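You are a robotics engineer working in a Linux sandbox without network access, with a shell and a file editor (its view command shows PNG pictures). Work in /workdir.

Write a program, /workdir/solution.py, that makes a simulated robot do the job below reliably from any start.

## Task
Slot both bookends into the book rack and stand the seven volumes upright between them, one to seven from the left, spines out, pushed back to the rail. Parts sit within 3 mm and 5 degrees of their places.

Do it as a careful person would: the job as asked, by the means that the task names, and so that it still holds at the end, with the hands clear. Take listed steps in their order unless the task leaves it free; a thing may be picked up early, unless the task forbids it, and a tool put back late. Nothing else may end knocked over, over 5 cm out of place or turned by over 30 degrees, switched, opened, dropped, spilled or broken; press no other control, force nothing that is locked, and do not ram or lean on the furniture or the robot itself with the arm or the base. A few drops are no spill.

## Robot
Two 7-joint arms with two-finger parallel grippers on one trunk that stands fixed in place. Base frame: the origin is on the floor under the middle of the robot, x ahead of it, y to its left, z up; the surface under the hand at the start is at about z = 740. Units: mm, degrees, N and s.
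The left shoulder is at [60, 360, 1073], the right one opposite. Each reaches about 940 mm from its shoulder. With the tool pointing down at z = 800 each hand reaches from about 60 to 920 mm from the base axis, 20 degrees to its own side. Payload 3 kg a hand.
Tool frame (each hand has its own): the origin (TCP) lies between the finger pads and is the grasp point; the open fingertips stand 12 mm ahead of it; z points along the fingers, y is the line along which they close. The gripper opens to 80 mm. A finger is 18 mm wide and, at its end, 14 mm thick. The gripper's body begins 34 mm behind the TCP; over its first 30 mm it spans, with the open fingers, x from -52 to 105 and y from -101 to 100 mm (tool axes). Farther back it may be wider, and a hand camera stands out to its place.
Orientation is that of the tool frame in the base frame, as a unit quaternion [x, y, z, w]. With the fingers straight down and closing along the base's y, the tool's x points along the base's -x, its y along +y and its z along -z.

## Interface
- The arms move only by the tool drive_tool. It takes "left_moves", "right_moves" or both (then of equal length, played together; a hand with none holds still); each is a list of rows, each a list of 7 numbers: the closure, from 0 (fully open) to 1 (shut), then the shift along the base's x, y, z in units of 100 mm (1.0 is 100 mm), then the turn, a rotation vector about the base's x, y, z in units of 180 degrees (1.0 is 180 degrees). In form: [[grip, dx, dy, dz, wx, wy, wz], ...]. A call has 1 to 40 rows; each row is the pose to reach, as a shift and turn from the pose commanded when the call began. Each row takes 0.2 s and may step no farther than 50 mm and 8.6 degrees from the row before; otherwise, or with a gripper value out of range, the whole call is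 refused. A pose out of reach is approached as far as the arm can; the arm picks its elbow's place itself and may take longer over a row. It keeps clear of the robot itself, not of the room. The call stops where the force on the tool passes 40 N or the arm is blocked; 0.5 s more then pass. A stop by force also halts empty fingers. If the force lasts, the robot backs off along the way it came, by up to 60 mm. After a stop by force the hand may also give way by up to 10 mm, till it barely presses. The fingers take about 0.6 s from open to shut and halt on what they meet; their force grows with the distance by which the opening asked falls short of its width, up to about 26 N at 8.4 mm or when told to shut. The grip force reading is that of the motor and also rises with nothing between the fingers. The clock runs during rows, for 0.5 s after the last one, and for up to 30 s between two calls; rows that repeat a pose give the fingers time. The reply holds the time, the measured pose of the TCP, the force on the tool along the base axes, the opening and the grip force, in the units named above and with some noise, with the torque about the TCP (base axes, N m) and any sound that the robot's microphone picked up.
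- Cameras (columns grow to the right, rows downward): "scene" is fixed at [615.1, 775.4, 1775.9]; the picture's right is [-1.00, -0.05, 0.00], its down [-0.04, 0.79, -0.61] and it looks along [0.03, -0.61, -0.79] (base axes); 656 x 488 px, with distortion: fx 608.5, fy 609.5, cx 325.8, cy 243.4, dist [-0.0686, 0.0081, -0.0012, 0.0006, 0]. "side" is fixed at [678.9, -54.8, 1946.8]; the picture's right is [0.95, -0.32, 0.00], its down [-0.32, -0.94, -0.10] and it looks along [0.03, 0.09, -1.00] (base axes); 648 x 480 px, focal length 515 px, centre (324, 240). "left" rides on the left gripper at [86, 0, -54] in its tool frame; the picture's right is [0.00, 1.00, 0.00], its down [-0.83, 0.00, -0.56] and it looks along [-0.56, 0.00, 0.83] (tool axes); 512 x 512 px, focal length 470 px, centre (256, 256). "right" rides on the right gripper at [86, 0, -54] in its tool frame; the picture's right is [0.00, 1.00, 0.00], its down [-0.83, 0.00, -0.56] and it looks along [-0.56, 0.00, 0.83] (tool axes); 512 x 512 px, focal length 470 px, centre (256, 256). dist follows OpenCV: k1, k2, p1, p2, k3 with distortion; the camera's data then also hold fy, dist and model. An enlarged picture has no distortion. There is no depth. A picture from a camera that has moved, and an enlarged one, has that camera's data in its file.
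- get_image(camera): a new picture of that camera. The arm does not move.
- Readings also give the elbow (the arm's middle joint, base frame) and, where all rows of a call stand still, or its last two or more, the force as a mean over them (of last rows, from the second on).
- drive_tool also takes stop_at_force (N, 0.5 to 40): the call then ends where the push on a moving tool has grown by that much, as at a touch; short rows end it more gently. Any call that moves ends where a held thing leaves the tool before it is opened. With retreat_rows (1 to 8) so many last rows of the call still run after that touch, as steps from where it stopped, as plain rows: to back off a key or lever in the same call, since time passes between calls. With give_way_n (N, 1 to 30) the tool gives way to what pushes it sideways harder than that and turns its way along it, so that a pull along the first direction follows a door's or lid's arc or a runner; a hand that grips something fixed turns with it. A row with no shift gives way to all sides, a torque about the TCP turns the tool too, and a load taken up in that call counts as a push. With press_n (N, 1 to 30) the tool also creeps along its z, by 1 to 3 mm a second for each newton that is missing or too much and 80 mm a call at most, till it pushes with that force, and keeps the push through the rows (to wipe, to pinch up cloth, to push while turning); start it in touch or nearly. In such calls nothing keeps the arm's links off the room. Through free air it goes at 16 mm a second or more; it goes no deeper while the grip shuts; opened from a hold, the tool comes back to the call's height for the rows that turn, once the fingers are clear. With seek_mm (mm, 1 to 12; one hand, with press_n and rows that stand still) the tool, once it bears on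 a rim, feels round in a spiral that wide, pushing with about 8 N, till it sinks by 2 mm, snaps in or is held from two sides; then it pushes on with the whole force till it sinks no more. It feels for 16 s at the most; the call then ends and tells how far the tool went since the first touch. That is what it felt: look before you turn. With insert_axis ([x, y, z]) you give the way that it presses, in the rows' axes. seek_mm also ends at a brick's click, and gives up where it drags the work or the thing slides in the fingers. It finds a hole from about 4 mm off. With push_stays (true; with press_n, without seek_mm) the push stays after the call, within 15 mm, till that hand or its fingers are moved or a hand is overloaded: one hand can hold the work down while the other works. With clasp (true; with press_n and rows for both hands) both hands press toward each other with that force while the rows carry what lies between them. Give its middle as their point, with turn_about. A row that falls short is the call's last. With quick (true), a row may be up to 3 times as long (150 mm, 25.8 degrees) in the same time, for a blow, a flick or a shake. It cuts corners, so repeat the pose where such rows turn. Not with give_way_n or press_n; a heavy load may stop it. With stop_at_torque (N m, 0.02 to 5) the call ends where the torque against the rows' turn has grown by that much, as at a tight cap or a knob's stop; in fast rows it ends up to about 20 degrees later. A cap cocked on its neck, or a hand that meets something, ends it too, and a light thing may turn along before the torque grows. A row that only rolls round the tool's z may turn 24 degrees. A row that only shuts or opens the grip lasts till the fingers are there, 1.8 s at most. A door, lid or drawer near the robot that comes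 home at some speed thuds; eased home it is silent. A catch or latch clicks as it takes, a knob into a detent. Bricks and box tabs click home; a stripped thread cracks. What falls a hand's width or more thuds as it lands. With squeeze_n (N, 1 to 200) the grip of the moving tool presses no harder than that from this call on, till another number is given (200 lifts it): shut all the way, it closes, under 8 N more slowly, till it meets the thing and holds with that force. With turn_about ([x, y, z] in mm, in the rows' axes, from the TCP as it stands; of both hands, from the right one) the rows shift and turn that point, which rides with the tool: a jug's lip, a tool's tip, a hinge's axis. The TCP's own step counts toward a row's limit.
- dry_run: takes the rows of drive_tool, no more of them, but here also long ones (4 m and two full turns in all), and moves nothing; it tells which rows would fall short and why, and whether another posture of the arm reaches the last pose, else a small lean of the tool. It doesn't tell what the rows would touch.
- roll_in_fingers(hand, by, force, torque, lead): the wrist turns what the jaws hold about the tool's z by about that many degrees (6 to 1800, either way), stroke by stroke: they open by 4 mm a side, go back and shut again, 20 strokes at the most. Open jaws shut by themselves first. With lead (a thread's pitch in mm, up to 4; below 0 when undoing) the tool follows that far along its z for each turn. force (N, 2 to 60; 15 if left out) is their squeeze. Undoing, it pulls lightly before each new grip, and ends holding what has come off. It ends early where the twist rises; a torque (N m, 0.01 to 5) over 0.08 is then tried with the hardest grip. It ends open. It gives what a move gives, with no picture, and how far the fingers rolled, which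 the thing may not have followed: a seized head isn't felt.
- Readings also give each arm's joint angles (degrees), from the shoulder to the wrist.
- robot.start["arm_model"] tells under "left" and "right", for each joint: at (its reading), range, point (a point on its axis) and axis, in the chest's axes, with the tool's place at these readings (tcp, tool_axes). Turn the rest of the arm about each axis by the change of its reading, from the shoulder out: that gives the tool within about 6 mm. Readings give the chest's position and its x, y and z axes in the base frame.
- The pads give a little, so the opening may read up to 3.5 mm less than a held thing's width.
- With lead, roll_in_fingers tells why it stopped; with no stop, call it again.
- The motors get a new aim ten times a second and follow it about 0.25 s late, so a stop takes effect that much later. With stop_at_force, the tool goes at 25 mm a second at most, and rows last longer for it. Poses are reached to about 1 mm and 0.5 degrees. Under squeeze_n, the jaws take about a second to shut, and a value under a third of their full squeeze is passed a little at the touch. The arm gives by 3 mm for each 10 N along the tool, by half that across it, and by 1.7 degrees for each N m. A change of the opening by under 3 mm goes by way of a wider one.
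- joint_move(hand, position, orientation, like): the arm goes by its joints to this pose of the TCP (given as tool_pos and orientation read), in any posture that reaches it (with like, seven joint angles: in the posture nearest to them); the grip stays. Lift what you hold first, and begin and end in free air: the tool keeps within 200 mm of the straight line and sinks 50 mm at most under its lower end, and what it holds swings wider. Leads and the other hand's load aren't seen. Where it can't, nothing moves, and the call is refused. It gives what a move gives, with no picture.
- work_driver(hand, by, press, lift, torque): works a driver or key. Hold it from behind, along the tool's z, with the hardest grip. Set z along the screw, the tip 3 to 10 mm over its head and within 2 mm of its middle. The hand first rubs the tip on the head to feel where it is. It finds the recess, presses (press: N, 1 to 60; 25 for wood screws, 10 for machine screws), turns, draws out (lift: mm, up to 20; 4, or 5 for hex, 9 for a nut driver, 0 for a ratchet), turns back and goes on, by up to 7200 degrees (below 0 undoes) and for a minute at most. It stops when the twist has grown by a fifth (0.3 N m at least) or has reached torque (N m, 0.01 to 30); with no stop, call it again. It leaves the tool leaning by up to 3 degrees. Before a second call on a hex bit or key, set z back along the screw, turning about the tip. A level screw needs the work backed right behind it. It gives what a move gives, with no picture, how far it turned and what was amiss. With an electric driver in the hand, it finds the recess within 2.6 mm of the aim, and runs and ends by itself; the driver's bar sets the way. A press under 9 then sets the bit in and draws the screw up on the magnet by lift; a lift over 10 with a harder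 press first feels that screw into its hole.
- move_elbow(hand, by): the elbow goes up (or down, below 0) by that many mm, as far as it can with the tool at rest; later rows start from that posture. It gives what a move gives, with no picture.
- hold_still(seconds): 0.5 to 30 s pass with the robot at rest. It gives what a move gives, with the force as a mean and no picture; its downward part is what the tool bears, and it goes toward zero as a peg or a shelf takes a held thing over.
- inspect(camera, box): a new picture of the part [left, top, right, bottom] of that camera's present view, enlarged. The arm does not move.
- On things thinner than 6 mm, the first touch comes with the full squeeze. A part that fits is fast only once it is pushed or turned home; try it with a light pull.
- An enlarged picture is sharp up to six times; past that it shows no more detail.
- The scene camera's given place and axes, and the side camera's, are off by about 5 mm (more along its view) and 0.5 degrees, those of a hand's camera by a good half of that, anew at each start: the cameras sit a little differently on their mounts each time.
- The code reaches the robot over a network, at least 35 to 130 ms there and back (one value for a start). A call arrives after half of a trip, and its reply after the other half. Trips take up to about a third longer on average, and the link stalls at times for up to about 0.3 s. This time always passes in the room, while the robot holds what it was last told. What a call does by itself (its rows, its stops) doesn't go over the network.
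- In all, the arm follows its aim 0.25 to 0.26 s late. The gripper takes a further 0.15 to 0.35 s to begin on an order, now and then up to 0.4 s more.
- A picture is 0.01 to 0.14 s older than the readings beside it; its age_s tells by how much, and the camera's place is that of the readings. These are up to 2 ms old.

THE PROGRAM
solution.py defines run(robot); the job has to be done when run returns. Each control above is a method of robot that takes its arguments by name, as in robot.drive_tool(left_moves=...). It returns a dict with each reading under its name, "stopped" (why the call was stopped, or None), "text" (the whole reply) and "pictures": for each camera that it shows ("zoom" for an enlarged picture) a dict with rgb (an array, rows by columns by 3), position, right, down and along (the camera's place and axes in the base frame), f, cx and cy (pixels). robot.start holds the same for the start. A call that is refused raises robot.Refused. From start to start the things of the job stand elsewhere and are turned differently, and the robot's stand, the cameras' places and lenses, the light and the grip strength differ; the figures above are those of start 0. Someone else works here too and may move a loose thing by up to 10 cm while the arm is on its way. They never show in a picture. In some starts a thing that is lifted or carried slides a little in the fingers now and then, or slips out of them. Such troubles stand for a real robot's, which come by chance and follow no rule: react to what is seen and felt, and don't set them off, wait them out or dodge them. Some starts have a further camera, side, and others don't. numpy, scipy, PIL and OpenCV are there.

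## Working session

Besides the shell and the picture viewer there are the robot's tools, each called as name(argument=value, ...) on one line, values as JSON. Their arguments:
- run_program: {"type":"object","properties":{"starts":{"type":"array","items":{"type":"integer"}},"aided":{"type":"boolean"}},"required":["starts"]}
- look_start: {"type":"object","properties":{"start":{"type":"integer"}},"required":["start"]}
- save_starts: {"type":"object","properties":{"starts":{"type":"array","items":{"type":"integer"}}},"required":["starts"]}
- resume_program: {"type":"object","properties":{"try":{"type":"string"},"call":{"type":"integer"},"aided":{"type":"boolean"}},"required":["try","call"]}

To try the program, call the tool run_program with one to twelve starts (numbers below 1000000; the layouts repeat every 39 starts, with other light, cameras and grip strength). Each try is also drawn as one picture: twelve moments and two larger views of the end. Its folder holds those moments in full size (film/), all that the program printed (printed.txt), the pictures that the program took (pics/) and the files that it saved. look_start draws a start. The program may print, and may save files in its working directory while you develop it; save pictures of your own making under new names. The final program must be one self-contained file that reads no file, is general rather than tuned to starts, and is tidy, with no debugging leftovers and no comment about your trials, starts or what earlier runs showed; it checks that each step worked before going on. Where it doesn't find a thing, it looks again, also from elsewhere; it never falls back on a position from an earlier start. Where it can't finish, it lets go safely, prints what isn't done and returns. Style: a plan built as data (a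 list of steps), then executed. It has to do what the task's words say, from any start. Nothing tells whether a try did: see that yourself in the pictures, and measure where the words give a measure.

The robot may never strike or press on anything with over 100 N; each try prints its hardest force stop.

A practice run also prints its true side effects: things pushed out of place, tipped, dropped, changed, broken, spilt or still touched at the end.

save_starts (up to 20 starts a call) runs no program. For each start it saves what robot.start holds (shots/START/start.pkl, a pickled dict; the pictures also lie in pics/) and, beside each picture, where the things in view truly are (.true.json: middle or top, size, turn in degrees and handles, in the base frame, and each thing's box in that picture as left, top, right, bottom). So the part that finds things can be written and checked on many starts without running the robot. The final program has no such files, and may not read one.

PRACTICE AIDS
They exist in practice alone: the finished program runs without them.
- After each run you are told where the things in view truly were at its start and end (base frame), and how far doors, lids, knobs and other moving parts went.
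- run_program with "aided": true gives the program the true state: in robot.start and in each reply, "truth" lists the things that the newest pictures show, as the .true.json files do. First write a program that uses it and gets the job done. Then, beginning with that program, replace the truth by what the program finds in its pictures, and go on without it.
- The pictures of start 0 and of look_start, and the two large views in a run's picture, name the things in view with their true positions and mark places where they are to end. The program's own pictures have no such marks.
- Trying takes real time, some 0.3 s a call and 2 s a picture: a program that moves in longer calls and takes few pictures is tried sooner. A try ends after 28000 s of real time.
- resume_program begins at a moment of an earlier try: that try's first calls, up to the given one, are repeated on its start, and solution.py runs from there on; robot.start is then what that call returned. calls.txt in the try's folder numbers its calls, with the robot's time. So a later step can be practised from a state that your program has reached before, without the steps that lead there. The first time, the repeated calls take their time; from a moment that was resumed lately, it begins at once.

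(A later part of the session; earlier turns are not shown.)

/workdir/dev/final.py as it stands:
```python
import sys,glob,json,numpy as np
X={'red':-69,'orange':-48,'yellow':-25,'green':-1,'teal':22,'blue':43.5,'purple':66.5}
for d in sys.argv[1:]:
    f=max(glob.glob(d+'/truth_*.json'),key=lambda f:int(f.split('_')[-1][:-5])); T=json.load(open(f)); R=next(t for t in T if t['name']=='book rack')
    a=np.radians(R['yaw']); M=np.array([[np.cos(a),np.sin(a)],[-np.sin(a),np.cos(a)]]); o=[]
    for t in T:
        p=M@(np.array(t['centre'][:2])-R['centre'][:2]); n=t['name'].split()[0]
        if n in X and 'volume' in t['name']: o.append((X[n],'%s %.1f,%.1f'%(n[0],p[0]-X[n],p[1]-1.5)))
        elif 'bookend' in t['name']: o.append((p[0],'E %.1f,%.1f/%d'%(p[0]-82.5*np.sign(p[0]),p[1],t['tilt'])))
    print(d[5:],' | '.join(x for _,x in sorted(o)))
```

run_program(starts=[162,175,170,185,188,192,193,194,157,158,159,189], aided=true)

```text
start 162: the program ran to its end; ended at 1317 s after 643 calls; force stops 0; side effects: none; picture: runs/025_start162/film.png
truly, at the start (base frame, mm): book rack middle [825.0, 20.0, 774.0], turned -1.0 degrees; slot-in bookend middle [686.0, 316.0, 830.0], turned -79.0 degrees; teal volume middle [695.0, 266.0, 800.0], turned -79.0 degrees; orange volume middle [705.0, 218.0, 800.0], turned -79.0 degrees; purple volume middle [714.0, 170.0, 800.0], turned -79.0 degrees; yellow volume middle [678.0, -109.0, 800.0], turned -100.0 degrees; blue volume middle [670.0, -157.0, 800.0], turned -100.0 degrees; red volume middle [662.0, -206.0, 800.0], turned -100.0 degrees; green volume middle [654.0, -254.0, 800.0], turned -100.0 degrees; slot-in bookend middle [646.0, -304.0, 830.0], turned -100.0 degrees; small book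 holder middle [700.0, 242.0, 755.0], turned -79.0 degrees; long book holder middle [662.0, -206.0, 755.0], turned -100.0 degrees
truly, at the end (base frame, mm): book rack middle [582.0, 24.0, 774.0], turned -125.0 degrees; slot-in bookend middle [630.0, 91.0, 830.0], turned -125.0 degrees; teal volume middle [570.0, 5.0, 843.0], turned -125.0 degrees; orange volume middle [611.0, 63.0, 843.0], turned -125.0 degrees; purple volume middle [545.0, -31.0, 843.0], turned -125.0 degrees; yellow volume middle [598.0, 44.0, 843.0], turned -125.0 degrees; blue volume middle [558.0, -12.0, 843.0], turned -125.0 degrees; red volume middle [624.0, 81.0, 843.0], turned -125.0 degrees; green volume middle [583.0, 24.0, 843.0], turned -125.0 degrees; slot-in bookend middle [534.0, -45.0, 830.0], turned -125.0 degrees
truly, parts that move: open book front half turns from 0 (shut) to 190 (open) degrees: 200.8 at the start, 200.8 to 200.8 on the way, 200.8 at the end; open book front binding turns from -3 (shut) to 46 (open) degrees: 40.6 at the start, 40.6 to 40.6 on the way, 40.6 at the end; workbook cover turns from 0 (shut) to 175 (open) degrees: -0 at the start, -0 to -0 on the way, -0 at the end; open book back binding turns from -3 (shut) to 46 (open) degrees: 40.6 at the start, 40.6 to 40.6 on the way, 40.6 at the end; essay book cover turns from 0 (shut) to 175 (open) degrees: -0 at the start, -0 to -0 on the way, -0 at the end; psychology book cover turns from 0 (shut) to 175 (open) degrees: -0 at the start, -0 to -0 on the way, -0 at the end; bookkeeping textbook cover turns from 0 (shut) to 175 (open) degrees: -0 at the start, -0 to -0 on the way, -0 at the end
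stand volume 5: the left hand did not get what it reached for
stand volume 6: the right hand did not get what it reached for
stand volume 6: the right hand was stopped: stopped in row 1 (right hand): the held thing left the tool; the commanded pose is now the measured one
Done.

start 175: the program ran to its end; ended at 1248 s after 572 calls; force stops 0; side effects: none; picture: runs/025_start175/film.png
truly, at the start (base frame, mm): book rack middle [856.0, -11.0, 774.0], turned 53.0 degrees; slot-in bookend middle [682.0, 339.0, 830.0], turned -87.0 degrees; teal volume middle [685.0, 288.0, 800.0], turned -87.0 degrees; orange volume middle [687.0, 239.0, 800.0], turned -87.0 degrees; purple volume middle [690.0, 190.0, 800.0], turned -87.0 degrees; yellow volume middle [647.0, -216.0, 800.0], turned -77.0 degrees; blue volume middle [658.0, -264.0, 800.0], turned -77.0 degrees; red volume middle [670.0, -312.0, 800.0], turned -77.0 degrees; green volume middle [681.0, -359.0, 800.0], turned -77.0 degrees; slot-in bookend middle [692.0, -409.0, 830.0], turned -77.0 degrees; long book holder middle [670.0, -312.0, 755.0], turned -77.0 degrees
truly, at the end (base frame, mm): book rack middle [681.0, -19.0, 774.0], turned -70.0 degrees; slot-in bookend middle [653.0, 59.0, 830.0], turned -70.0 degrees; teal volume middle [689.0, -39.0, 843.0], turned -71.0 degrees; orange volume middle [665.0, 28.0, 843.0], turned -71.0 degrees; purple volume middle [704.0, -80.0, 843.0], turned -70.0 degrees; yellow volume middle [673.0, 6.0, 843.0], turned -70.0 degrees; blue volume middle [696.0, -59.0, 843.0], turned -71.0 degrees; red volume middle [659.0, 47.0, 843.0], turned -71.0 degrees; green volume middle [682.0, -18.0, 843.0], turned -71.0 degrees;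 slot-in bookend middle [708.0, -96.0, 830.0], turned -70.0 degrees
truly, parts that move: open book front half turns from 0 (shut) to 190 (open) degrees: 200.8 at the start, 200.8 to 200.8 on the way, 200.8 at the end; open book front binding turns from -3 (shut) to 46 (open) degrees: 40.6 at the start, 40.6 to 40.6 on the way, 40.6 at the end; workbook cover turns from 0 (shut) to 175 (open) degrees: -0 at the start, -0 to -0 on the way, -0 at the end; teal textbook cover turns from 0 (shut) to 175 (open) degrees: -0 at the start, -0 to -0 on the way, -0 at the end; essay book cover turns from 0 (shut) to 175 (open) degrees: -0 at the start, -0 to -0 on the way, -0 at the end; psychology book cover turns from 0 (shut) to 175 (open) degrees: -0 at the start, -0 to -0 on the way, -0 at the end; bookkeeping textbook cover turns from 0 (shut) to 175 (open) degrees: -0 at the start, -0 to -0 on the way, -0 at the end
Done.

start 170: the program ran to its end; ended at 1683 s after 681 calls; force stops 1, the hardest at 40 N; side effects: none; picture: runs/025_start170/film.png
truly, at the start (base frame, mm): book rack middle [871.0, -127.0, 774.0], turned -90.0 degrees; slot-in bookend middle [689.0, 137.0, 830.0], turned -106.0 degrees; teal volume middle [675.0, 88.0, 800.0], turned -106.0 degrees; orange volume middle [662.0, 41.0, 800.0], turned -106.0 degrees; purple volume middle [648.0, -7.0, 800.0], turned -106.0 degrees; yellow volume middle [660.0, -295.0, 800.0], turned -78.0 degrees; blue volume middle [671.0, -343.0, 800.0], turned -78.0 degrees; red volume middle [682.0, -391.0, 800.0], turned -78.0 degrees; green volume middle [692.0, -439.0, 800.0], turned -78.0 degrees; slot-in bookend middle [703.0, -489.0, 830.0], turned -78.0 degrees; small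 book holder middle [668.0, 64.0, 755.0], turned -106.0 degrees; long book holder middle [682.0, -391.0, 755.0], turned -78.0 degrees
truly, at the end (base frame, mm): book rack middle [662.0, -159.0, 774.0], turned -157.0 degrees; slot-in bookend middle [587.0, -189.0, 830.0], turned -157.0 degrees; teal volume middle [666.0, 54.0, 791.0], turned -106.0 degrees; orange volume middle [707.0, -139.0, 843.0], turned -157.0 degrees; purple volume middle [647.0, -11.0, 802.0], turned -106.0 degrees; yellow volume middle [687.0, -149.0, 843.0], turned -157.0 degrees; blue volume middle [671.0, -343.0, 800.0], turned -77.0 degrees; red volume middle [727.0, -131.0, 843.0], turned -157.0 degrees; green volume middle [664.0, -159.0, 843.0], turned -157.0 degrees; slot-in bookend middle [738.0, -126.0, 830.0], turned -157.0 degrees
truly, parts that move: open book front half turns from 0 (shut) to 190 (open) degrees: 200.8 at the start, 200.8 to 200.8 on the way, 200.8 at the end; teal textbook cover turns from 0 (shut) to 175 (open) degrees: -0 at the start, -0 to -0 on the way, -0 at the end; workbook cover turns from 0 (shut) to 175 (open) degrees: -0 at the start, -0 to -0 on the way, -0 at the end; essay book cover turns from 0 (shut) to 175 (open) degrees: -0 at the start, -0 to -0 on the way, -0 at the end; psychology book cover turns from 0 (shut) to 175 (open) degrees: -0 at the start, -0 to -0 on the way, -0 at the end; bookkeeping textbook cover turns from 0 (shut) to 175 (open) degrees: -0 at the start, -0 to -0 on the way, -0 at the end; open book front binding turns from -3 (shut) to 46 (open) degrees: 40.6 at the start, 40.6 to 40.6 on the way, 40.6 at the end
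set the rack within reach: the rack cannot be brought within reach of both hands
stand volume 1: the left hand does not reach [ 695.  -69. 1075.]
stand volume 5: the left hand was stopped: stopped in row 7 (left hand): the held thing left the tool; the commanded pose is now the measured one
stand volume 5: volumes [5] are not to be seen
stand volume 5: volumes [5] are not to be seen
Not done: stand volume 5, stand volume 6, stand volume 7, close up the left end of the row, close up the right end of the row, check the row, take the hands away

start 185: the program ran to its end; ended at 1132 s after 523 calls; force stops 0; side effects: none; picture: runs/025_start185/film.png
truly, at the start (base frame, mm): book rack middle [820.0, -20.0, 774.0], turned 117.0 degrees; slot-in bookend middle [817.0, 336.0, 830.0], turned -92.0 degrees; teal volume middle [815.0, 285.0, 800.0], turned -92.0 degrees; orange volume middle [814.0, 236.0, 800.0], turned -92.0 degrees; purple volume middle [813.0, 187.0, 800.0], turned -92.0 degrees; yellow volume middle [692.0, -225.0, 800.0], turned -95.0 degrees; blue volume middle [687.0, -274.0, 800.0], turned -95.0 degrees; red volume middle [682.0, -323.0, 800.0], turned -95.0 degrees; green volume middle [678.0, -372.0, 800.0], turned -95.0 degrees; slot-in bookend middle [673.0, -423.0, 830.0], turned -95.0 degrees; small book holder middle [815.0, 260.0, 755.0], turned -92.0 degrees; long book holder middle [682.0, -323.0, 755.0], turned -95.0 degrees
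truly, at the end (base frame, mm): book rack middle [703.0, -23.0, 774.0], turned -89.0 degrees; slot-in bookend middle [702.0, 61.0, 830.0], turned -89.0 degrees; teal volume middle [704.0, -44.0, 843.0], turned -89.0 degrees; orange volume middle [703.0, 26.0, 843.0], turned -89.0 degrees; purple volume middle [704.0, -91.0, 843.0], turned -89.0 degrees; yellow volume middle [703.0, 2.0, 843.0], turned -89.0 degrees; blue volume middle [704.0, -67.0, 843.0], turned -89.0 degrees; red volume middle [703.0, 47.0, 843.0], turned -89.0 degrees; green volume middle [704.0, -22.0, 843.0], turned -89.0 degrees; slot-in bookend middle [703.0, -105.0, 830.0], turned -89.0 degrees
truly, parts that move: open book front half turns from 0 (shut) to 190 (open) degrees: 200.8 at the start, 200.8 to 200.8 on the way, 200.8 at the end; open book front binding turns from -3 (shut) to 46 (open) degrees: 40.6 at the start, 40.6 to 40.6 on the way, 40.6 at the end; workbook cover turns from 0 (shut) to 175 (open) degrees: -0 at the start, -0 to -0 on the way, -0 at the end; open book back binding turns from -3 (shut) to 46 (open) degrees: 40.6 at the start, 40.6 to 40.6 on the way, 40.6 at the end; essay book cover turns from 0 (shut) to 175 (open) degrees: -0 at the start, -0 to -0 on the way, -0 at the end; teal textbook cover turns from 0 (shut) to 175 (open) degrees: -0 at the start, -0 to -0 on the way, -0 at the end; psychology book cover turns from 0 (shut) to 175 (open) degrees: -0 at the start, -0 to -0 on the way, -0 at the end; bookkeeping textbook cover turns from 0 (shut) to 175 (open) degrees: -0 at the start, -0 to -0 on the way, -0 at the end
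Done.

start 188: the program ran to its end; ended at 1018 s after 445 calls; force stops 0; side effects: none; picture: runs/025_start188/film.png
truly, at the start (base frame, mm): book rack middle [663.0, -57.0, 774.0], turned -90.0 degrees; slot-in bookend middle [651.0, 323.0, 830.0], turned -84.0 degrees; teal volume middle [657.0, 273.0, 800.0], turned -84.0 degrees; orange volume middle [662.0, 224.0, 800.0], turned -84.0 degrees; purple volume middle [668.0, 175.0, 800.0], turned -84.0 degrees; yellow volume middle [590.0, -240.0, 800.0], turned -95.0 degrees; blue volume middle [586.0, -289.0, 800.0], turned -95.0 degrees; red volume middle [582.0, -338.0, 800.0], turned -95.0 degrees; green volume middle [578.0, -387.0, 800.0], turned -95.0 degrees; slot-in bookend middle [574.0, -438.0, 830.0], turned -95.0 degrees; long book holder middle [582.0, -338.0, 755.0], turned -95.0 degrees; small book holder middle [659.0, 248.0, 755.0], turned -84.0 degrees; book card middle [750.0, -305.0, 740.0]; ink pad middle [780.0, -450.0, 748.0], turned -90.0 degrees; book card middle [860.0, -295.0, 740.0]
truly, at the end (base frame, mm): book rack middle [663.0, -57.0, 774.0], turned -90.0 degrees; slot-in bookend middle [663.0, 26.0, 830.0], turned -90.0 degrees; teal volume middle [663.0, -80.0, 843.0], turned -90.0 degrees; orange volume middle [664.0, -9.0, 843.0], turned -90.0 degrees; purple volume middle [663.0, -125.0, 843.0], turned -90.0 degrees; yellow volume middle [664.0, -32.0, 843.0], turned -90.0 degrees; blue volume middle [663.0, -101.0, 843.0], turned -90.0 degrees; red volume middle [664.0, 12.0, 843.0], turned -90.0 degrees; green volume middle [664.0, -57.0, 843.0], turned -90.0 degrees; slot-in bookend middle [662.0, -142.0, 830.0], turned -90.0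 degrees; long book holder middle [582.0, -338.0, 755.0], turned -95.0 degrees
truly, parts that move: psychology book cover turns from 0 (shut) to 175 (open) degrees: -0 at the start, -0 to -0 on the way, -0 at the end; bookkeeping textbook cover turns from 0 (shut) to 175 (open) degrees: -0 at the start, -0 to -0 on the way, -0 at the end; open book front half turns from 0 (shut) to 190 (open) degrees: 200.8 at the start, 200.8 to 200.8 on the way, 200.8 at the end; open book front binding turns from -3 (shut) to 46 (open) degrees: 40.6 at the start, 40.6 to 40.6 on the way, 40.6 at the end; essay book cover turns from 0 (shut) to 175 (open) degrees: -0 at the start, -0 to -0 on the way, -0 at the end; workbook cover turns from 0 (shut) to 175 (open) degrees: -0 at the start, -0 to -0 on the way, -0 at the end; teal textbook cover turns from 0 (shut) to 175 (open) degrees: -0 at the start, -0 to -0 on the way, -0 at the end; geography book cover turns from 0 (shut) to 175 (open) degrees: -0 at the start, -0 to -0 on the way, -0 at the end
Done.

start 192: the program ran to its end; ended at 1152 s after 519 calls; force stops 0; side effects: none; picture: runs/025_start192/film.png
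truly, at the start (base frame, mm): book rack middle [756.0, -26.0, 774.0], turned -163.0 degrees; slot-in bookend middle [520.0, 265.0, 830.0], turned -88.0 degrees; teal volume middle [522.0, 214.0, 800.0], turned -88.0 degrees; orange volume middle [523.0, 165.0, 800.0], turned -88.0 degrees; purple volume middle [525.0, 116.0, 800.0], turned -88.0 degrees; yellow volume middle [565.0, -232.0, 800.0], turned -88.0 degrees; blue volume middle [567.0, -281.0, 800.0], turned -88.0 degrees; red volume middle [569.0, -330.0, 800.0], turned -88.0 degrees; green volume middle [571.0, -379.0, 800.0], turned -88.0 degrees; slot-in bookend middle [573.0, -430.0, 830.0], turned -88.0 degrees; long book holder middle [569.0, -330.0, 755.0], turned -88.0 degrees; small book holder middle [522.0, 189.0, 755.0], turned -88.0 degrees; book card middle [750.0, -355.0, 740.0]; ink pad middle [780.0, -500.0, 748.0], turned -90.0 degrees; open book front half middle [1068.0, 99.0, 850.0], turned to 200.8 degrees (shut 0.0, open 190.0)
truly, at the end (base frame, mm): book rack middle [713.0, -30.0, 774.0], turned -100.0 degrees; slot-in bookend middle [727.0, 53.0, 830.0], turned -100.0 degrees; teal volume middle [711.0, -51.0, 843.0], turned -100.0 degrees; orange volume middle [723.0, 18.0, 843.0], turned -100.0 degrees; purple volume middle [703.0, -96.0, 843.0], turned -100.0 degrees; yellow volume middle [719.0, -6.0, 843.0], turned -100.0 degrees; blue volume middle [707.0, -73.0, 843.0], turned -100.0 degrees; red volume middle [726.0, 39.0, 843.0], turned -100.0 degrees; green volume middle [715.0, -29.0, 843.0], turned -100.0 degrees; slot-in bookend middle [699.0, -112.0, 831.0], turned -100.0 degrees; long book holder middle [569.0, -330.0, 755.0], turned -88.0 degrees;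 small book holder middle [522.0, 190.0, 755.0], turned -88.0 degrees
truly, parts that move: open book front half turns from 0 (shut) to 190 (open) degrees: 200.8 at the start, 200.8 to 200.8 on the way, 200.8 at the end; workbook cover turns from 0 (shut) to 175 (open) degrees: -0 at the start, -0 to -0 on the way, -0 at the end; open book front binding turns from -3 (shut) to 46 (open) degrees: 40.6 at the start, 40.6 to 40.6 on the way, 40.6 at the end; open book back binding turns from -3 (shut) to 46 (open) degrees: 40.6 at the start, 40.6 to 40.6 on the way, 40.6 at the end; essay book cover turns from 0 (shut) to 175 (open) degrees: -0 at the start, -0 to -0 on the way, -0 at the end; psychology book cover turns from 0 (shut) to 175 (open) degrees: -0 at the start, -0 to -0 on the way, -0 at the end; bookkeeping textbook cover turns from 0 (shut) to 175 (open) degrees: -0 at the start, -0 to -0 on the way, -0 at the end; dictionary cover turns from 0 (shut) to 175 (open) degrees: -0 at the start, -0 to -0 on the way, -0 at the end
Done.

start 193: the program ran to its end; ended at 1162 s after 533 calls; force stops 0; side effects: none; picture: runs/025_start193/film.png
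truly, at the start (base frame, mm): book rack middle [724.0, -51.0, 774.0], turned 87.0 degrees; slot-in bookend middle [735.0, 289.0, 830.0], turned -87.0 degrees; teal volume middle [737.0, 238.0, 800.0], turned -87.0 degrees; orange volume middle [740.0, 189.0, 800.0], turned -87.0 degrees; purple volume middle [742.0, 140.0, 800.0], turned -87.0 degrees; yellow volume middle [704.0, -268.0, 800.0], turned -95.0 degrees; blue volume middle [699.0, -317.0, 800.0], turned -95.0 degrees; red volume middle [695.0, -366.0, 800.0], turned -95.0 degrees; green volume middle [691.0, -414.0, 800.0], turned -95.0 degrees; slot-in bookend middle [686.0, -465.0, 830.0], turned -95.0 degrees; small book holder middle [738.0, 213.0, 755.0], turned -87.0 degrees
truly, at the end (base frame, mm): book rack middle [671.0, -44.0, 774.0], turned -80.0 degrees; slot-in bookend middle [656.0, 39.0, 830.0], turned -80.0 degrees; teal volume middle [675.0, -65.0, 843.0], turned -80.0 degrees; orange volume middle [664.0, 3.0, 843.0], turned -80.0 degrees; purple volume middle [683.0, -110.0, 843.0], turned -80.0 degrees; yellow volume middle [668.0, -20.0, 843.0], turned -80.0 degrees; blue volume middle [679.0, -87.0, 843.0], turned -80.0 degrees; red volume middle [660.0, 24.0, 843.0], turned -80.0 degrees; green volume middle [671.0, -43.0, 843.0], turned -80.0 degrees; slot-in bookend middle [684.0, -127.0, 830.0], turned -80.0 degrees
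truly, parts that move: bookkeeping textbook cover turns from 0 (shut) to 175 (open) degrees: -0 at the start, -0 to -0 on the way, -0 at the end; workbook cover turns from 0 (shut) to 175 (open) degrees: -0 at the start, -0 to -0 on the way, -0 at the end; open book front half turns from 0 (shut) to 190 (open) degrees: 200.8 at the start, 200.8 to 200.8 on the way, 200.8 at the end; teal textbook cover turns from 0 (shut) to 175 (open) degrees: -0 at the start, -0 to -0 on the way, -0 at the end; geography book cover turns from 0 (shut) to 175 (open) degrees: -0 at the start, -0 to -0 on the way, -0 at the end
Done.

start 194: the program ran to its end; ended at 172 s after 80 calls; force stops 0; side effects: none; picture: runs/025_start194/film.png
truly, at the start (base frame, mm): book rack middle [860.0, -77.0, 774.0], turned -177.0 degrees; slot-in bookend middle [839.0, 259.0, 830.0], turned -105.0 degrees; teal volume middle [826.0, 210.0, 800.0], turned -105.0 degrees; orange volume middle [813.0, 163.0, 800.0], turned -105.0 degrees; purple volume middle [800.0, 116.0, 800.0], turned -105.0 degrees; yellow volume middle [686.0, -289.0, 800.0], turned -74.0 degrees; blue volume middle [700.0, -336.0, 800.0], turned -74.0 degrees; red volume middle [713.0, -383.0, 800.0], turned -74.0 degrees; green volume middle [726.0, -430.0, 800.0], turned -74.0 degrees; slot-in bookend middle [740.0, -479.0, 830.0], turned -74.0 degrees; long book holder middle [713.0, -383.0, 755.0], turned -74.0 degrees
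truly, at the end (base frame, mm): book rack middle [860.0, -77.0, 774.0], turned -177.0 degrees; slot-in bookend middle [839.0, 259.0, 830.0], turned -105.0 degrees; teal volume middle [826.0, 210.0, 800.0], turned -105.0 degrees; orange volume middle [813.0, 163.0, 800.0], turned -105.0 degrees; purple volume middle [800.0, 116.0, 800.0], turned -105.0 degrees; yellow volume middle [686.0, -289.0, 800.0], turned -74.0 degrees; blue volume middle [700.0, -336.0, 800.0], turned -74.0 degrees; red volume middle [713.0, -383.0, 800.0], turned -74.0 degrees; green volume middle [726.0, -430.0, 800.0], turned -74.0 degrees; slot-in bookend middle [740.0, -479.0, 830.0], turned -74.0 degrees
truly, parts that move: open book front half turns from 0 (shut) to 190 (open) degrees: 200.8 at the start, 200.8 to 200.8 on the way, 200.8 at the end; workbook cover turns from 0 (shut) to 175 (open) degrees: -0 at the start, -0 to -0 on the way, -0 at the end; teal textbook cover turns from 0 (shut) to 175 (open) degrees: -0 at the start, -0 to -0 on the way, -0 at the end
find the left bookend: the bookend on the left is not to be seen
find the left bookend: the bookend on the left is not to be seen
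find the left bookend: the bookend on the left is not to be seen
Not done: find the left bookend, find the right bookend, set the rack within reach, make way for the hands, slot the left bookend, slot the right bookend, stand volume 1, stand volume 2, stand volume 3, stand volume 4, stand volume 5, stand volume 6, stand volume 7, close up the left end of the row, close up the right end of the row, check the row, take the hands away

start 157: the program ran to its end; ended at 1098 s after 511 calls; force stops 0; side effects: none; picture: runs/025_start157/film.png
truly, at the start (base frame, mm): book rack middle [805.0, 46.0, 774.0], turned 123.0 degrees; slot-in bookend middle [703.0, 384.0, 830.0], turned -85.0 degrees; teal volume middle [707.0, 333.0, 800.0], turned -85.0 degrees; orange volume middle [712.0, 284.0, 800.0], turned -85.0 degrees; purple volume middle [716.0, 236.0, 800.0], turned -85.0 degrees; yellow volume middle [650.0, -155.0, 800.0], turned -101.0 degrees; blue volume middle [640.0, -203.0, 800.0], turned -101.0 degrees; red volume middle [631.0, -251.0, 800.0], turned -101.0 degrees; green volume middle [621.0, -299.0, 800.0], turned -101.0 degrees; slot-in bookend middle [611.0, -349.0, 830.0], turned -101.0 degrees; long book holder middle [631.0, -251.0, 755.0], turned -101.0 degrees; book card middle [800.0, -255.0, 740.0]; ink pad middle [830.0, -400.0, 748.0], turned -90.0 degrees
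truly, at the end (base frame, mm): book rack middle [620.0, 56.0, 774.0], turned -100.0 degrees; slot-in bookend middle [635.0, 137.0, 830.0], turned -100.0 degrees; teal volume middle [617.0, 34.0, 843.0], turned -100.0 degrees; orange volume middle [630.0, 104.0, 843.0], turned -100.0 degrees; purple volume middle [610.0, -10.0, 843.0], turned -100.0 degrees; yellow volume middle [626.0, 81.0, 843.0], turned -100.0 degrees; blue volume middle [614.0, 13.0, 843.0], turned -101.0 degrees; red volume middle [634.0, 124.0, 843.0], turned -100.0 degrees; green volume middle [622.0, 57.0, 843.0], turned -100.0 degrees; slot-in bookend middle [605.0, -25.0, 830.0], turned -100.0 degrees
truly, parts that move: open book front half turns from 0 (shut) to 190 (open) degrees: 200.8 at the start, 200.8 to 200.8 on the way, 200.8 at the end; workbook cover turns from 0 (shut) to 175 (open) degrees: -0 at the start, -0 to -0 on the way, -0 at the end; open book front binding turns from -3 (shut) to 46 (open) degrees: 40.6 at the start, 40.6 to 40.6 on the way, 40.6 at the end; open book back binding turns from -3 (shut) to 46 (open) degrees: 40.6 at the start, 40.6 to 40.6 on the way, 40.6 at the end; essay book cover turns from 0 (shut) to 175 (open) degrees: -0 at the start, -0 to -0 on the way, -0 at the end; psychology book cover turns from 0 (shut) to 175 (open) degrees: -0 at the start, -0 to -0 on the way, -0 at the end; bookkeeping textbook cover turns from 0 (shut) to 175 (open) degrees: -0 at the start, -0 to -0 on the way, -0 at the end; teal textbook cover turns from 0 (shut) to 175 (open) degrees: -0 at the start, -0 to -0 on the way, -0 at the end
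Done.

start 158: the program ran to its end; ended at 853 s after 500 calls; force stops 0; side effects: none; picture: runs/025_start158/film.png
truly, at the start (base frame, mm): book rack middle [781.0, -63.0, 774.0], turned 118.0 degrees; slot-in bookend middle [575.0, 283.0, 830.0], turned -87.0 degrees; teal volume middle [578.0, 232.0, 800.0], turned -87.0 degrees; orange volume middle [580.0, 183.0, 800.0], turned -87.0 degrees; purple volume middle [583.0, 134.0, 800.0], turned -87.0 degrees; yellow volume middle [527.0, -178.0, 800.0], turned -81.0 degrees; blue volume middle [535.0, -227.0, 800.0], turned -81.0 degrees; red volume middle [543.0, -275.0, 800.0], turned -81.0 degrees; green volume middle [551.0, -323.0, 800.0], turned -81.0 degrees; slot-in bookend middle [559.0, -374.0, 830.0], turned -81.0 degrees; long book holder middle [543.0, -275.0, 755.0], turned -81.0 degrees; small book holder middle [579.0, 208.0, 755.0], turned -87.0 degrees; book card middle [750.0, -355.0, 740.0]; ink pad middle [780.0, -500.0, 748.0], turned -90.0 degrees; book card middle [860.0, -345.0, 740.0]; rubber stamp middle [750.0, -600.0, 779.0], turned -82.0 degrees
truly, at the end (base frame, mm): book rack middle [692.0, -28.0, 774.0], turned -85.0 degrees; slot-in bookend middle [683.0, 56.0, 830.0], turned -85.0 degrees; teal volume middle [578.0, 232.0, 800.0], turned -87.0 degrees; orange volume middle [580.0, 183.0, 800.0], turned -87.0 degrees; purple volume middle [583.0, 134.0, 800.0], turned -87.0 degrees; yellow volume middle [527.0, -178.0, 800.0], turned -81.0 degrees; blue volume middle [535.0, -226.0, 800.0], turned -81.0 degrees; red volume middle [612.0, -99.0, 817.0], turned 26.0 degrees; green volume middle [551.0, -323.0, 800.0], turned -81.0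 degrees; slot-in bookend middle [701.0, -108.0, 831.0], turned -85.0 degrees; long book holder middle [543.0, -275.0, 755.0], turned -81.0 degrees
truly, parts that move: essay book cover turns from 0 (shut) to 175 (open) degrees: -0 at the start, -0 to -0 on the way, -0 at the end; psychology book cover turns from 0 (shut) to 175 (open) degrees: -0 at the start, -0 to -0 on the way, -0 at the end; open book front half turns from 0 (shut) to 190 (open) degrees: 200.8 at the start, 200.8 to 200.8 on the way, 200.8 at the end; open book front binding turns from -3 (shut) to 46 (open) degrees: 40.6 at the start, 40.6 to 40.6 on the way, 40.6 at the end; workbook cover turns from 0 (shut) to 175 (open) degrees: -0 at the start, -0 to -0 on the way, -0 at the end; open book back binding turns from -3 (shut) to 46 (open) degrees: 40.6 at the start, 40.6 to 40.6 on the way, 40.6 at the end; bookkeeping textbook cover turns from 0 (shut) to 175 (open) degrees: -0 at the start, -0 to -0 on the way, -0 at the end; dictionary cover turns from 0 (shut) to 175 (open) degrees: -0 at the start, -0 to -0 on the way, -0 at the end
stand volume 1: the right hand was stopped: stopped in row 7 (right hand): the held thing left the tool; the commanded pose is now the measured one
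stand volume 1: the rack is not to be seen
stand volume 1: the rack is not to be seen
Not done: stand volume 1, stand volume 2, stand volume 3, stand volume 4, stand volume 5, stand volume 6, stand volume 7, close up the left end of the row, close up the right end of the row, check the row, take the hands away

start 159: the program ran to its end; ended at 1096 s after 494 calls; force stops 0; side effects: none; picture: runs/025_start159/film.png
truly, at the start (base frame, mm): book rack middle [752.0, -52.0, 774.0], turned 79.0 degrees; slot-in bookend middle [524.0, 217.0, 830.0], turned -91.0 degrees; teal volume middle [523.0, 166.0, 800.0], turned -91.0 degrees; orange volume middle [521.0, 117.0, 800.0], turned -91.0 degrees; purple volume middle [520.0, 68.0, 800.0], turned -91.0 degrees; yellow volume middle [592.0, -282.0, 800.0], turned -103.0 degrees; blue volume middle [582.0, -330.0, 800.0], turned -103.0 degrees; red volume middle [571.0, -378.0, 800.0], turned -103.0 degrees; green volume middle [560.0, -425.0, 800.0], turned -103.0 degrees; slot-in bookend middle [549.0, -475.0, 830.0], turned -103.0 degrees; long book holder middle [571.0, -378.0, 755.0], turned -103.0 degrees; small book holder middle [522.0, 142.0, 755.0], turned -91.0 degrees; book card middle [750.0, -355.0, 740.0]
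truly, at the end (base frame, mm): book rack middle [686.0, 12.0, 774.0], turned -100.0 degrees; slot-in bookend middle [700.0, 93.0, 830.0], turned -100.0 degrees; teal volume middle [684.0, -9.0, 843.0], turned -100.0 degrees; orange volume middle [696.0, 60.0, 843.0], turned -100.0 degrees; purple volume middle [676.0, -53.0, 843.0], turned -100.0 degrees; yellow volume middle [692.0, 38.0, 843.0], turned -100.0 degrees; blue volume middle [680.0, -30.0, 843.0], turned -100.0 degrees; red volume middle [699.0, 81.0, 843.0], turned -100.0 degrees; green volume middle [688.0, 14.0, 843.0], turned -100.0 degrees; slot-in bookend middle [671.0, -71.0, 830.0], turned -100.0 degrees; long book holder middle [571.0, -377.0, 755.0], turned -102.0 degrees
truly, parts that move: open book front half turns from 0 (shut) to 190 (open) degrees: 200.8 at the start, 200.8 to 200.8 on the way, 200.8 at the end; workbook cover turns from 0 (shut) to 175 (open) degrees: -0 at the start, -0 to -0 on the way, -0 at the end; open book front binding turns from -3 (shut) to 46 (open) degrees: 40.6 at the start, 40.6 to 40.6 on the way, 40.6 at the end; open book back binding turns from -3 (shut) to 46 (open) degrees: 40.6 at the start, 40.6 to 40.6 on the way, 40.6 at the end; essay book cover turns from 0 (shut) to 175 (open) degrees: -0 at the start, -0 to -0 on the way, -0 at the end; psychology book cover turns from 0 (shut) to 175 (open) degrees: -0 at the start, -0 to -0 on the way, -0 at the end; bookkeeping textbook cover turns from 0 (shut) to 175 (open) degrees: -0 at the start, -0 to -0 on the way, -0 at the end; dictionary cover turns from 0 (shut) to 175 (open) degrees: -0 at the start, -0 to -0 on the way, -0 at the end
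Done.

start 189: the program ran to its end; ended at 1317 s after 643 calls; force stops 0; side effects: none; picture: runs/025_start189/film.png
truly, at the start (base frame, mm): book rack middle [704.0, 44.0, 774.0], turned 160.0 degrees; slot-in bookend middle [744.0, 348.0, 830.0], turned -95.0 degrees; teal volume middle [739.0, 297.0, 800.0], turned -95.0 degrees; orange volume middle [735.0, 249.0, 800.0], turned -95.0 degrees; purple volume middle [730.0, 200.0, 800.0], turned -95.0 degrees; yellow volume middle [705.0, -102.0, 800.0], turned -90.0 degrees; blue volume middle [706.0, -151.0, 800.0], turned -90.0 degrees; red volume middle [706.0, -200.0, 800.0], turned -90.0 degrees; green volume middle [706.0, -249.0, 800.0], turned -90.0 degrees; slot-in bookend middle [707.0, -300.0, 830.0], turned -90.0 degrees; small book holder middle [737.0, 273.0, 755.0], turned -95.0 degrees; long book holder middle [706.0, -200.0, 755.0], turned -90.0 degrees
truly, at the end (base frame, mm): book rack middle [607.0, 72.0, 774.0], turned -60.0 degrees; slot-in bookend middle [566.0, 143.0, 830.0], turned -60.0 degrees; teal volume middle [619.0, 53.0, 843.0], turned -60.0 degrees; orange volume middle [584.0, 114.0, 843.0], turned -60.0 degrees; purple volume middle [641.0, 15.0, 843.0], turned -60.0 degrees; yellow volume middle [596.0, 94.0, 843.0], turned -60.0 degrees; blue volume middle [630.0, 35.0, 843.0], turned -60.0 degrees; red volume middle [574.0, 133.0, 843.0], turned -60.0 degrees; green volume middle [608.0, 73.0, 843.0], turned -60.0 degrees; slot-in bookend middle [648.0, 0.0, 830.0], turned -60.0 degrees
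truly, parts that move: workbook cover turns from 0 (shut) to 175 (open) degrees: -0 at the start, -0 to -0 on the way, -0 at the end
Done.
```

```bash
cd /workdir
python dev/final.py runs/025_start* | cut -c1-220; echo; cut -c1-200 runs/025_start194/log.txt | head -14; echo; tail -22 runs/025_start158/log.txt | cut -c1-220
```

```text
025_start157 E 0.1,0.7/0 | r -0.4,0.5 | o -1.0,0.0 | y -0.7,0.1 | g -0.3,0.3 | t 0.2,-0.6 | b -0.1,0.1 | p 0.2,0.1 | E -0.1,-0.7/0
025_start158 E -2.0,-1.6/2 | r 132.8,-87.4 | o -172.0,-94.7 | y 160.0,-178.9 | g 282.6,-167.7 | t -290.9,-92.4 | b 140.1,-175.2 | p -237.4,-96.0 | E -2.0,2.0/2
025_start159 E 0.3,-0.3/0 | r -1.2,-0.7 | o -1.0,0.0 | y -1.6,-0.1 | g -1.3,0.1 | t -1.0,0.2 | b -1.1,-0.1 | p -0.8,-0.1 | E 1.8,-0.4/1
025_start162 E 0.1,0.9/0 | r -1.8,0.2 | o -0.6,-0.1 | y -0.6,0.1 | g 0.4,-0.7 | t 0.4,-0.4 | b -0.2,-0.5 | p -0.2,-0.3 | E 1.6,0.3/1
025_start170 E -0.4,-0.7/0 | r -1.8,-1.9 | o -1.2,-2.3 | y -1.9,-0.9 | g -0.8,-0.7 | t -108.9,-196.0 | b 20.1,171.4 | p -110.5,-143.6 | E -1.7,-1.7/2
025_start175 E -0.4,0.4/0 | r -0.5,0.4 | o -1.6,-0.5 | y -1.2,-0.5 | g 0.4,-0.2 | t -0.5,-0.8 | b -0.8,-1.1 | p -1.3,-0.8 | E -0.9,-1.0/1
025_start185 E -1.5,0.5/1 | r -1.0,-0.3 | o -1.0,-0.6 | y 0.0,-1.1 | g 0.0,-0.5 | t -1.0,-0.9 | b 0.5,-1.3 | p 1.5,-1.7 | E -0.5,-1.4/0
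025_start188 E -0.5,0.0/1 | r 0.0,-0.5 | o 0.0,-0.5 | y 0.0,-0.5 | g 1.0,-0.5 | t 1.0,-1.5 | b 0.5,-1.5 | p 1.5,-1.5 | E 2.5,-1.0/1
025_start189 E 0.5,-0.0/0 | r -0.3,0.4 | o 0.1,-0.4 | y 0.4,-0.0 | g 0.6,-0.1 | t 0.5,-0.6 | b 0.0,-0.1 | p -0.1,-0.6 | E 0.4,-0.5/0
025_start192 E -1.7,-0.6/1 | r -1.2,-0.7 | o -1.0,0.0 | y 0.3,0.2 | g -0.3,0.3 | t -1.0,0.2 | b -0.1,0.1 | p 0.2,0.1 | E 0.7,0.5/1
025_start193 E -1.8,-0.4/2 | r 0.1,-0.5 | o 0.5,-0.2 | y 0.8,-0.3 | g 0.0,-1.3 | t -0.6,-1.2 | b 0.2,-1.1 | p 0.6,-1.1 | E 1.5,-1.6/1
025_start194 r 231.8,296.4 | o 82.4,-243.6 | y 209.9,201.1 | g 153.3,344.0 | E -79.1,-336.6/1 | t -3.1,-289.9 | b 129.8,248.8 | p -16.7,-197.4 | E 58.4,395.2/1

[0 c0] == find the rack
[30 c18] measure 6 [ 859.7  -76.6  740.  -177.4] 0.98 MISS [-0.3  0.4  0. ] yaw -0.4 tilt 0 [ 0.2  1.   4.6 -0.1 -0.  -0.1] [ 0.6  0.6  1.  -0.   0.2 -0. ]
[30 c18] == find the volumes
[49 c25] volumes 1 [ 713.  -381.8] 2 [811.9 163.2] 3 [ 685.8 -287.5] 4 [ 726.6 -429.1] 5 [824.8 210.4] 6 [ 699.6 -334.8] 7 [799.2 116.1]
[49 c25] == find the left bookend
[57 c26] TROUBLE the bookend on the left is not to be seen 
[83 c42] measure 6 [ 859.8  -76.6  740.  -177.3] 0.99 MISS [-0.2  0.4  0. ] yaw -0.3 tilt 0 [-0.2  1.1  4.5 -0.1  0.1 -0.1] [ 0.2  0.3  1.1 -0.1  0.2 -0. ]
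[103 c49] volumes 1 [ 712.9 -382.6] 2 [812.3 163.3] 3 [ 685.6 -288.3] 4 [ 726.5 -429.8] 5 [825.1 210.6] 6 [ 699.4 -335.6] 7 [799.5 116.3]
[112 c51] TROUBLE the bookend on the left is not to be seen 
[140 c69] measure 6 [ 859.6  -76.7  740.  -177.3] 0.98 MISS [-0.4  0.3  0. ] yaw -0.3 tilt 0 [-0.4  0.8  4.2 -0.1  0.1 -0. ] [ 0.7  1.1  0.7  0.   0.2 -0. ]
[163 c77] volumes 1 [ 712.4 -382.7] 2 [811.8 163.3] 3 [ 685.3 -288.2] 4 [ 726.1 -429.8] 5 [824.8 210.6] 6 [ 699.1 -335.5] 7 [799.1 116.2]
[171 c78] TROUBLE the bookend on the left is not to be seen 
[171 c79] == let go

[301 c147] == stand volume 1
[304 c150] volume 1 0.00 0.93 0.93 [ 1.   0.6 -0.2] MISS [0.3 0.4 0.5] yaw 0.4 tilt 90
[308 c154]   again 0.96
[316 c156]   take 1 1.60 21.80 [0.2, -0.4, 0.3] [0.0, 0.0, -0.03]
[323 c160] STOP stopped in row 7 (right hand): the held thing left the tool; the commanded pose is now the measured one
[323 c160] TROUBLE the right hand was stopped: stopped in row 7 (right hand): the held thing left the tool; the commanded pose is now the measured one 
[332 c169] reseat 1 0.65 49.06 -0.25 MISS [ -60.9 -224.   -16.5] yaw 73.6 tilt 165
[360 c186] measure 6 [690.3 -27.9 740.  -84.7] 0.70 MISS [-1.7  0.1  0. ] yaw 0.3 tilt 0 [-1.7  1.7  0.2 -0.4  0.1 -0.1] [ 2.   0.   5.8  0.2 -0.2 -0. ]
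[395 c209] measure 6 [690.2 -27.8 740.  -84.9] 0.72 MISS [-1.8  0.2  0. ] yaw 0.1 tilt 0 [-1.7  1.7  0.2 -0.4  0.1 -0.1] [ 2.   0.   5.8  0.2 -0.2 -0. ]
[430 c233] measure 6 [690.2 -28.  740.  -84.8] 0.69 MISS [-1.8  0.   0. ] yaw 0.2 tilt 0 [-1.7  1.7  0.2 -0.4  0.1 -0.1] [ 2.   0.   5.8  0.2 -0.2 -0. ]
[485 c267] measure 6 [690.2 -28.  740.  -84.8] 0.68 MISS [-1.8 -0.   0. ] yaw 0.2 tilt 0 [-1.7  1.7  0.2 -0.4  0.1 -0.1] [ 2.   0.   5.8  0.2 -0.2 -0. ]
[519 c289] measure 6 [690.2 -28.1 740.  -84.9] 0.67 MISS [-1.8 -0.1  0. ] yaw 0.1 tilt 0 [-1.7  1.7  0.2 -0.4  0.1 -0.1] [ 2.   0.   5.8  0.2 -0.2 -0. ]
[553 c310] measure 6 [690.4 -28.  740.  -84.7] 0.69 MISS [-1.6 -0.   0. ] yaw 0.3 tilt 0 [-1.7  1.7  0.2 -0.4  0.1 -0.1] [ 2.   0.   5.8  0.2 -0.2 -0. ]
[589 c332] TROUBLE the rack is not to be seen 
[619 c354] measure 6 [690.1 -27.9 740.  -84.8] 0.65 MISS [-1.9  0.1  0. ] yaw 0.2 tilt 0 [-1.7  1.7  0.2 -0.4  0.1 -0.1] [ 2.   0.   5.8  0.2 -0.2 -0. ]
[653 c376] measure 6 [690.3 -27.9 740.  -84.9] 0.74 MISS [-1.7  0.1  0. ] yaw 0.1 tilt 0 [-1.7  1.7  0.2 -0.4  0.1 -0.1] [ 2.   0.   5.8  0.2 -0.2 -0. ]
[687 c398] measure 6 [690.1 -28.  740.  -84.9] 0.68 MISS [-1.9 -0.   0. ] yaw 0.1 tilt 0 [-1.7  1.7  0.2 -0.4  0.1 -0.1] [ 2.   0.   5.8  0.2 -0.2 -0. ]
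[737 c429] measure 6 [690.1 -28.2 740.  -84.8] 0.65 MISS [-1.9 -0.2  0. ] yaw 0.2 tilt 0 [-1.7  1.7  0.2 -0.4  0.1 -0.1] [ 2.   0.   5.8  0.2 -0.2 -0. ]
[775 c452] measure 6 [690.2 -28.  740.  -84.8] 0.69 MISS [-1.8 -0.   0. ] yaw 0.2 tilt 0 [-1.7  1.7  0.2 -0.4  0.1 -0.1] [ 2.   0.   5.8  0.2 -0.2 -0. ]
[812 c475] measure 6 [690.2 -27.9 740.  -84.7] 0.69 MISS [-1.8  0.1  0. ] yaw 0.3 tilt 0 [-1.7  1.7  0.2 -0.4  0.1 -0.1] [ 2.   0.   5.8  0.2 -0.2 -0. ]
[847 c495] TROUBLE the rack is not to be seen 
[847 c496] == let go
```

```bash
cd /workdir; grep -n -e TROUBLE -e STOP -e "move rack" -e "==" -e reseat -e volumes -e SOUND -e slid -e "  down True" -e "  down False" runs/025_start170/log.txt | cut -c1-220; echo; grep -n -B3 -A3 -e TROUBLE runs/025_start162/log.txt | cut -c1-220
```

```text
1:[0 c0] == find the rack
3:[30 c19] == find the volumes
4:[48 c25] volumes 1 [ 681.4 -389.5] 2 [662.6  41.2] 3 [ 659.9 -294.1] 4 [ 691.8 -437.3] 5 [676.   88.3] 6 [ 670.8 -341.9] 7 [649.3  -5.9]
5:[48 c25] == find the left bookend
7:[59 c28] == find the right bookend
9:[67 c32] == set the rack within reach
10:[71 c34] move rack right tow [100.   58.4  61. ] [-0.   0.5 -0.8] [ 819.1  -96.4  740.  -110.1]
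12:[117 c39] STOP stopped in row 8 (right hand): the force on the tool passed its limit at 40 N (the readings are from after the stop); the commanded pose is now the measured one
13:[117 c39]   down False [ 846.5 -110.2  753.  -100.4] 0.10 [-3.6, 0.2, 2.0] [-0.02, 0.04, 0.05]
15:[157 c61] move rack right tow [55.  59.1 61. ] [-0.5  0.3 -0.8] [ 776.3 -105.2  740.  -121.3]
17:[204 c66]   down True [ 780.7 -107.6  742.4 -121.9] 21.90 [7.3, -1.2, 4.4] [0.35, 0.33, -0.41]
19:[247 c90] move rack right tow [ 0. 61. 55.] [-0.3  0.  -1. ] [ 770.9 -112.   740.  -126.3]
21:[291 c95]   down True [ 772.6 -111.1  740.  -126.3] 14.70 [6.1, 2.9, 0.3] [0.06, -0.32, -0.16]
23:[332 c119] move rack right tow [ 0. 61. 52.] [-0.  0. -1.] [ 762.5 -117.9  740.  -129.4]
25:[375 c123]   down False [ 771.5 -110.3  741.1 -126.3] 0.10 [-0.8, -0.9, -0.2] [0.03, 0.0, 0.02]
27:[417 c147] move rack right tow [100.  61.  55.] [-0.5  0.  -0.9] [ 825.5 -128.6  740.  -127.2]
29:[464 c153]   down True [ 826.8 -130.4  740.3 -127.5] 14.70 [0.6, -2.1, 0.3] [0.06, 0.23, -0.22]
31:[505 c177] move rack right tow [ 0. 60. 61.] [-0.3  0.2 -0.9] [ 771.5 -114.5  740.  -134. ]
33:[551 c182]   down True [ 774.8 -116.3  741.  -134.8] 19.70 [7.7, -3.2, 1.7] [0.33, 0.34, -0.35]
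35:[592 c205] move rack right tow [ 0. 61. 52.] [-0.  0. -1.] [ 728.5 -139.4  740.  -156.3]
37:[637 c210]   down True [ 731.1 -137.3  740.  -156.5] 14.40 [5.2, 0.7, 0.8] [0.11, -0.13, -0.08]
39:[676 c233] move rack right tow [-55.  61.  52.] [-0.  0. -1.] [ 661.8 -161.1  740.  -156.8]
41:[710 c238]   down True [ 662.4 -158.1  738.9 -157.2] 14.70 [2.7, 1.6, -0.8] [0.07, -0.25, -0.21]
43:[742 c257] TROUBLE the rack cannot be brought within reach of both hands 
45:[775 c276] == make way for the hands
49:[803 c292]   slid 3 -60.00 -59.97
50:[806 c294] == slot the left bookend
61:[872 c328] == slot the right bookend
72:[940 c366] == stand volume 1
78:[999 c390] TROUBLE the left hand does not reach [ 695.  -69. 1075.] 
88:[1067 c420] == stand volume 2
102:[1169 c467] == stand volume 3
115:[1273 c510] == stand volume 4
128:[1380 c554] == stand volume 5
132:[1398 c564] STOP stopped in row 7 (left hand): the held thing left the tool; the commanded pose is now the measured one
133:[1398 c564] TROUBLE the left hand was stopped: stopped in row 7 (left hand): the held thing left the tool; the commanded pose is now the measured one 
134:[1407 c570] reseat 5 0.22 61.19 9.25 MISS [  2.1 -27.    9.5] yaw -0.6 tilt 90
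136:[1534 c620] TROUBLE volumes [5] are not to be seen 
138:[1674 c678] TROUBLE volumes [5] are not to be seen 
139:[1674 c679] == let go

94-[737 c345] volume 5 0.00 0.87 0.87 [0.8 1.  0. ] MISS [-0.1  1.8  0.5] yaw 0.1 tilt 90
95-[741 c349]   again 0.96
96-[744 c350]   take 5 36.21 0 [-0.7, 0.4, 0.7] [0.0, 0.02, -0.02]
97:[746 c352] TROUBLE the left hand did not get what it reached for 
98-[780 c376] measure 6 [ 581.5   24.6  740.  -125.3] 1.00 MISS [-0.5  0.6  0. ] yaw -0.3 tilt 0 [ 2.4  0.8 -2.   0.   0.1 -0.2] [-0.3 -0.   2.6  0.   0.1  0.1]
99-[790 c381] volume 5 0.00 0.87 0.87 [ 0.1  0.  -0.1] MISS [-0.   1.8  0.5] yaw 0.0 tilt 90
100-[793 c384]   again 0.96
--
112-[895 c427] volume 6 0.00 0.84 0.84 [ 0.1 -0.1  0. ] MISS [0.  1.4 0.5] yaw 0.4 tilt 90
113-[899 c431]   again 0.97
114-[902 c432]   take 6 36.42 0 [0.1, 0.1, 0.4] [0.0, 0.03, 0.02]
115:[905 c434] TROUBLE the right hand did not get what it reached for 
116-[937 c455] measure 6 [ 581.8   24.5  740.  -125.4] 0.99 MISS [-0.2  0.5  0. ] yaw -0.4 tilt 0 [ 2.4  0.8 -2.   0.   0.1 -0.2] [-0.3 -0.   2.6  0.   0.1  0.1]
117-[942 c458] volume 6 0.00 0.84 0.84 [ 0.2 -0.1  0.1] MISS [0.2 1.3 0.5] yaw 0.5 tilt 90
118-[946 c462]   again 0.96
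119-[954 c464]   take 6 -0.12 17.90 [-0.3, -0.8, -0.1] [-0.04, 0.03, -0.05]
120-[958 c467] STOP stopped in row 1 (right hand): the held thing left the tool; the commanded pose is now the measured one
121:[958 c467] TROUBLE the right hand was stopped: stopped in row 1 (right hand): the held thing left the tool; the commanded pose is now the measured one 
122-[972 c478] reseat 6 0.84 -0.69 1.56 MISS [-0.1  0.7  0.5] yaw -0.3 tilt 90
123-[1004 c497] measure 6 [ 581.7   24.7  740.  -125.4] 0.99 MISS [-0.3  0.7  0. ] yaw -0.4 tilt 0 [ 2.4  0.8 -2.   0.   0.1 -0.2] [-0.3 -0.   2.6  0.   0.1  0.1]
124-[1027 c508] volumes 6 [ 671.3 -156.6] 7 [713.7 171.2]
```

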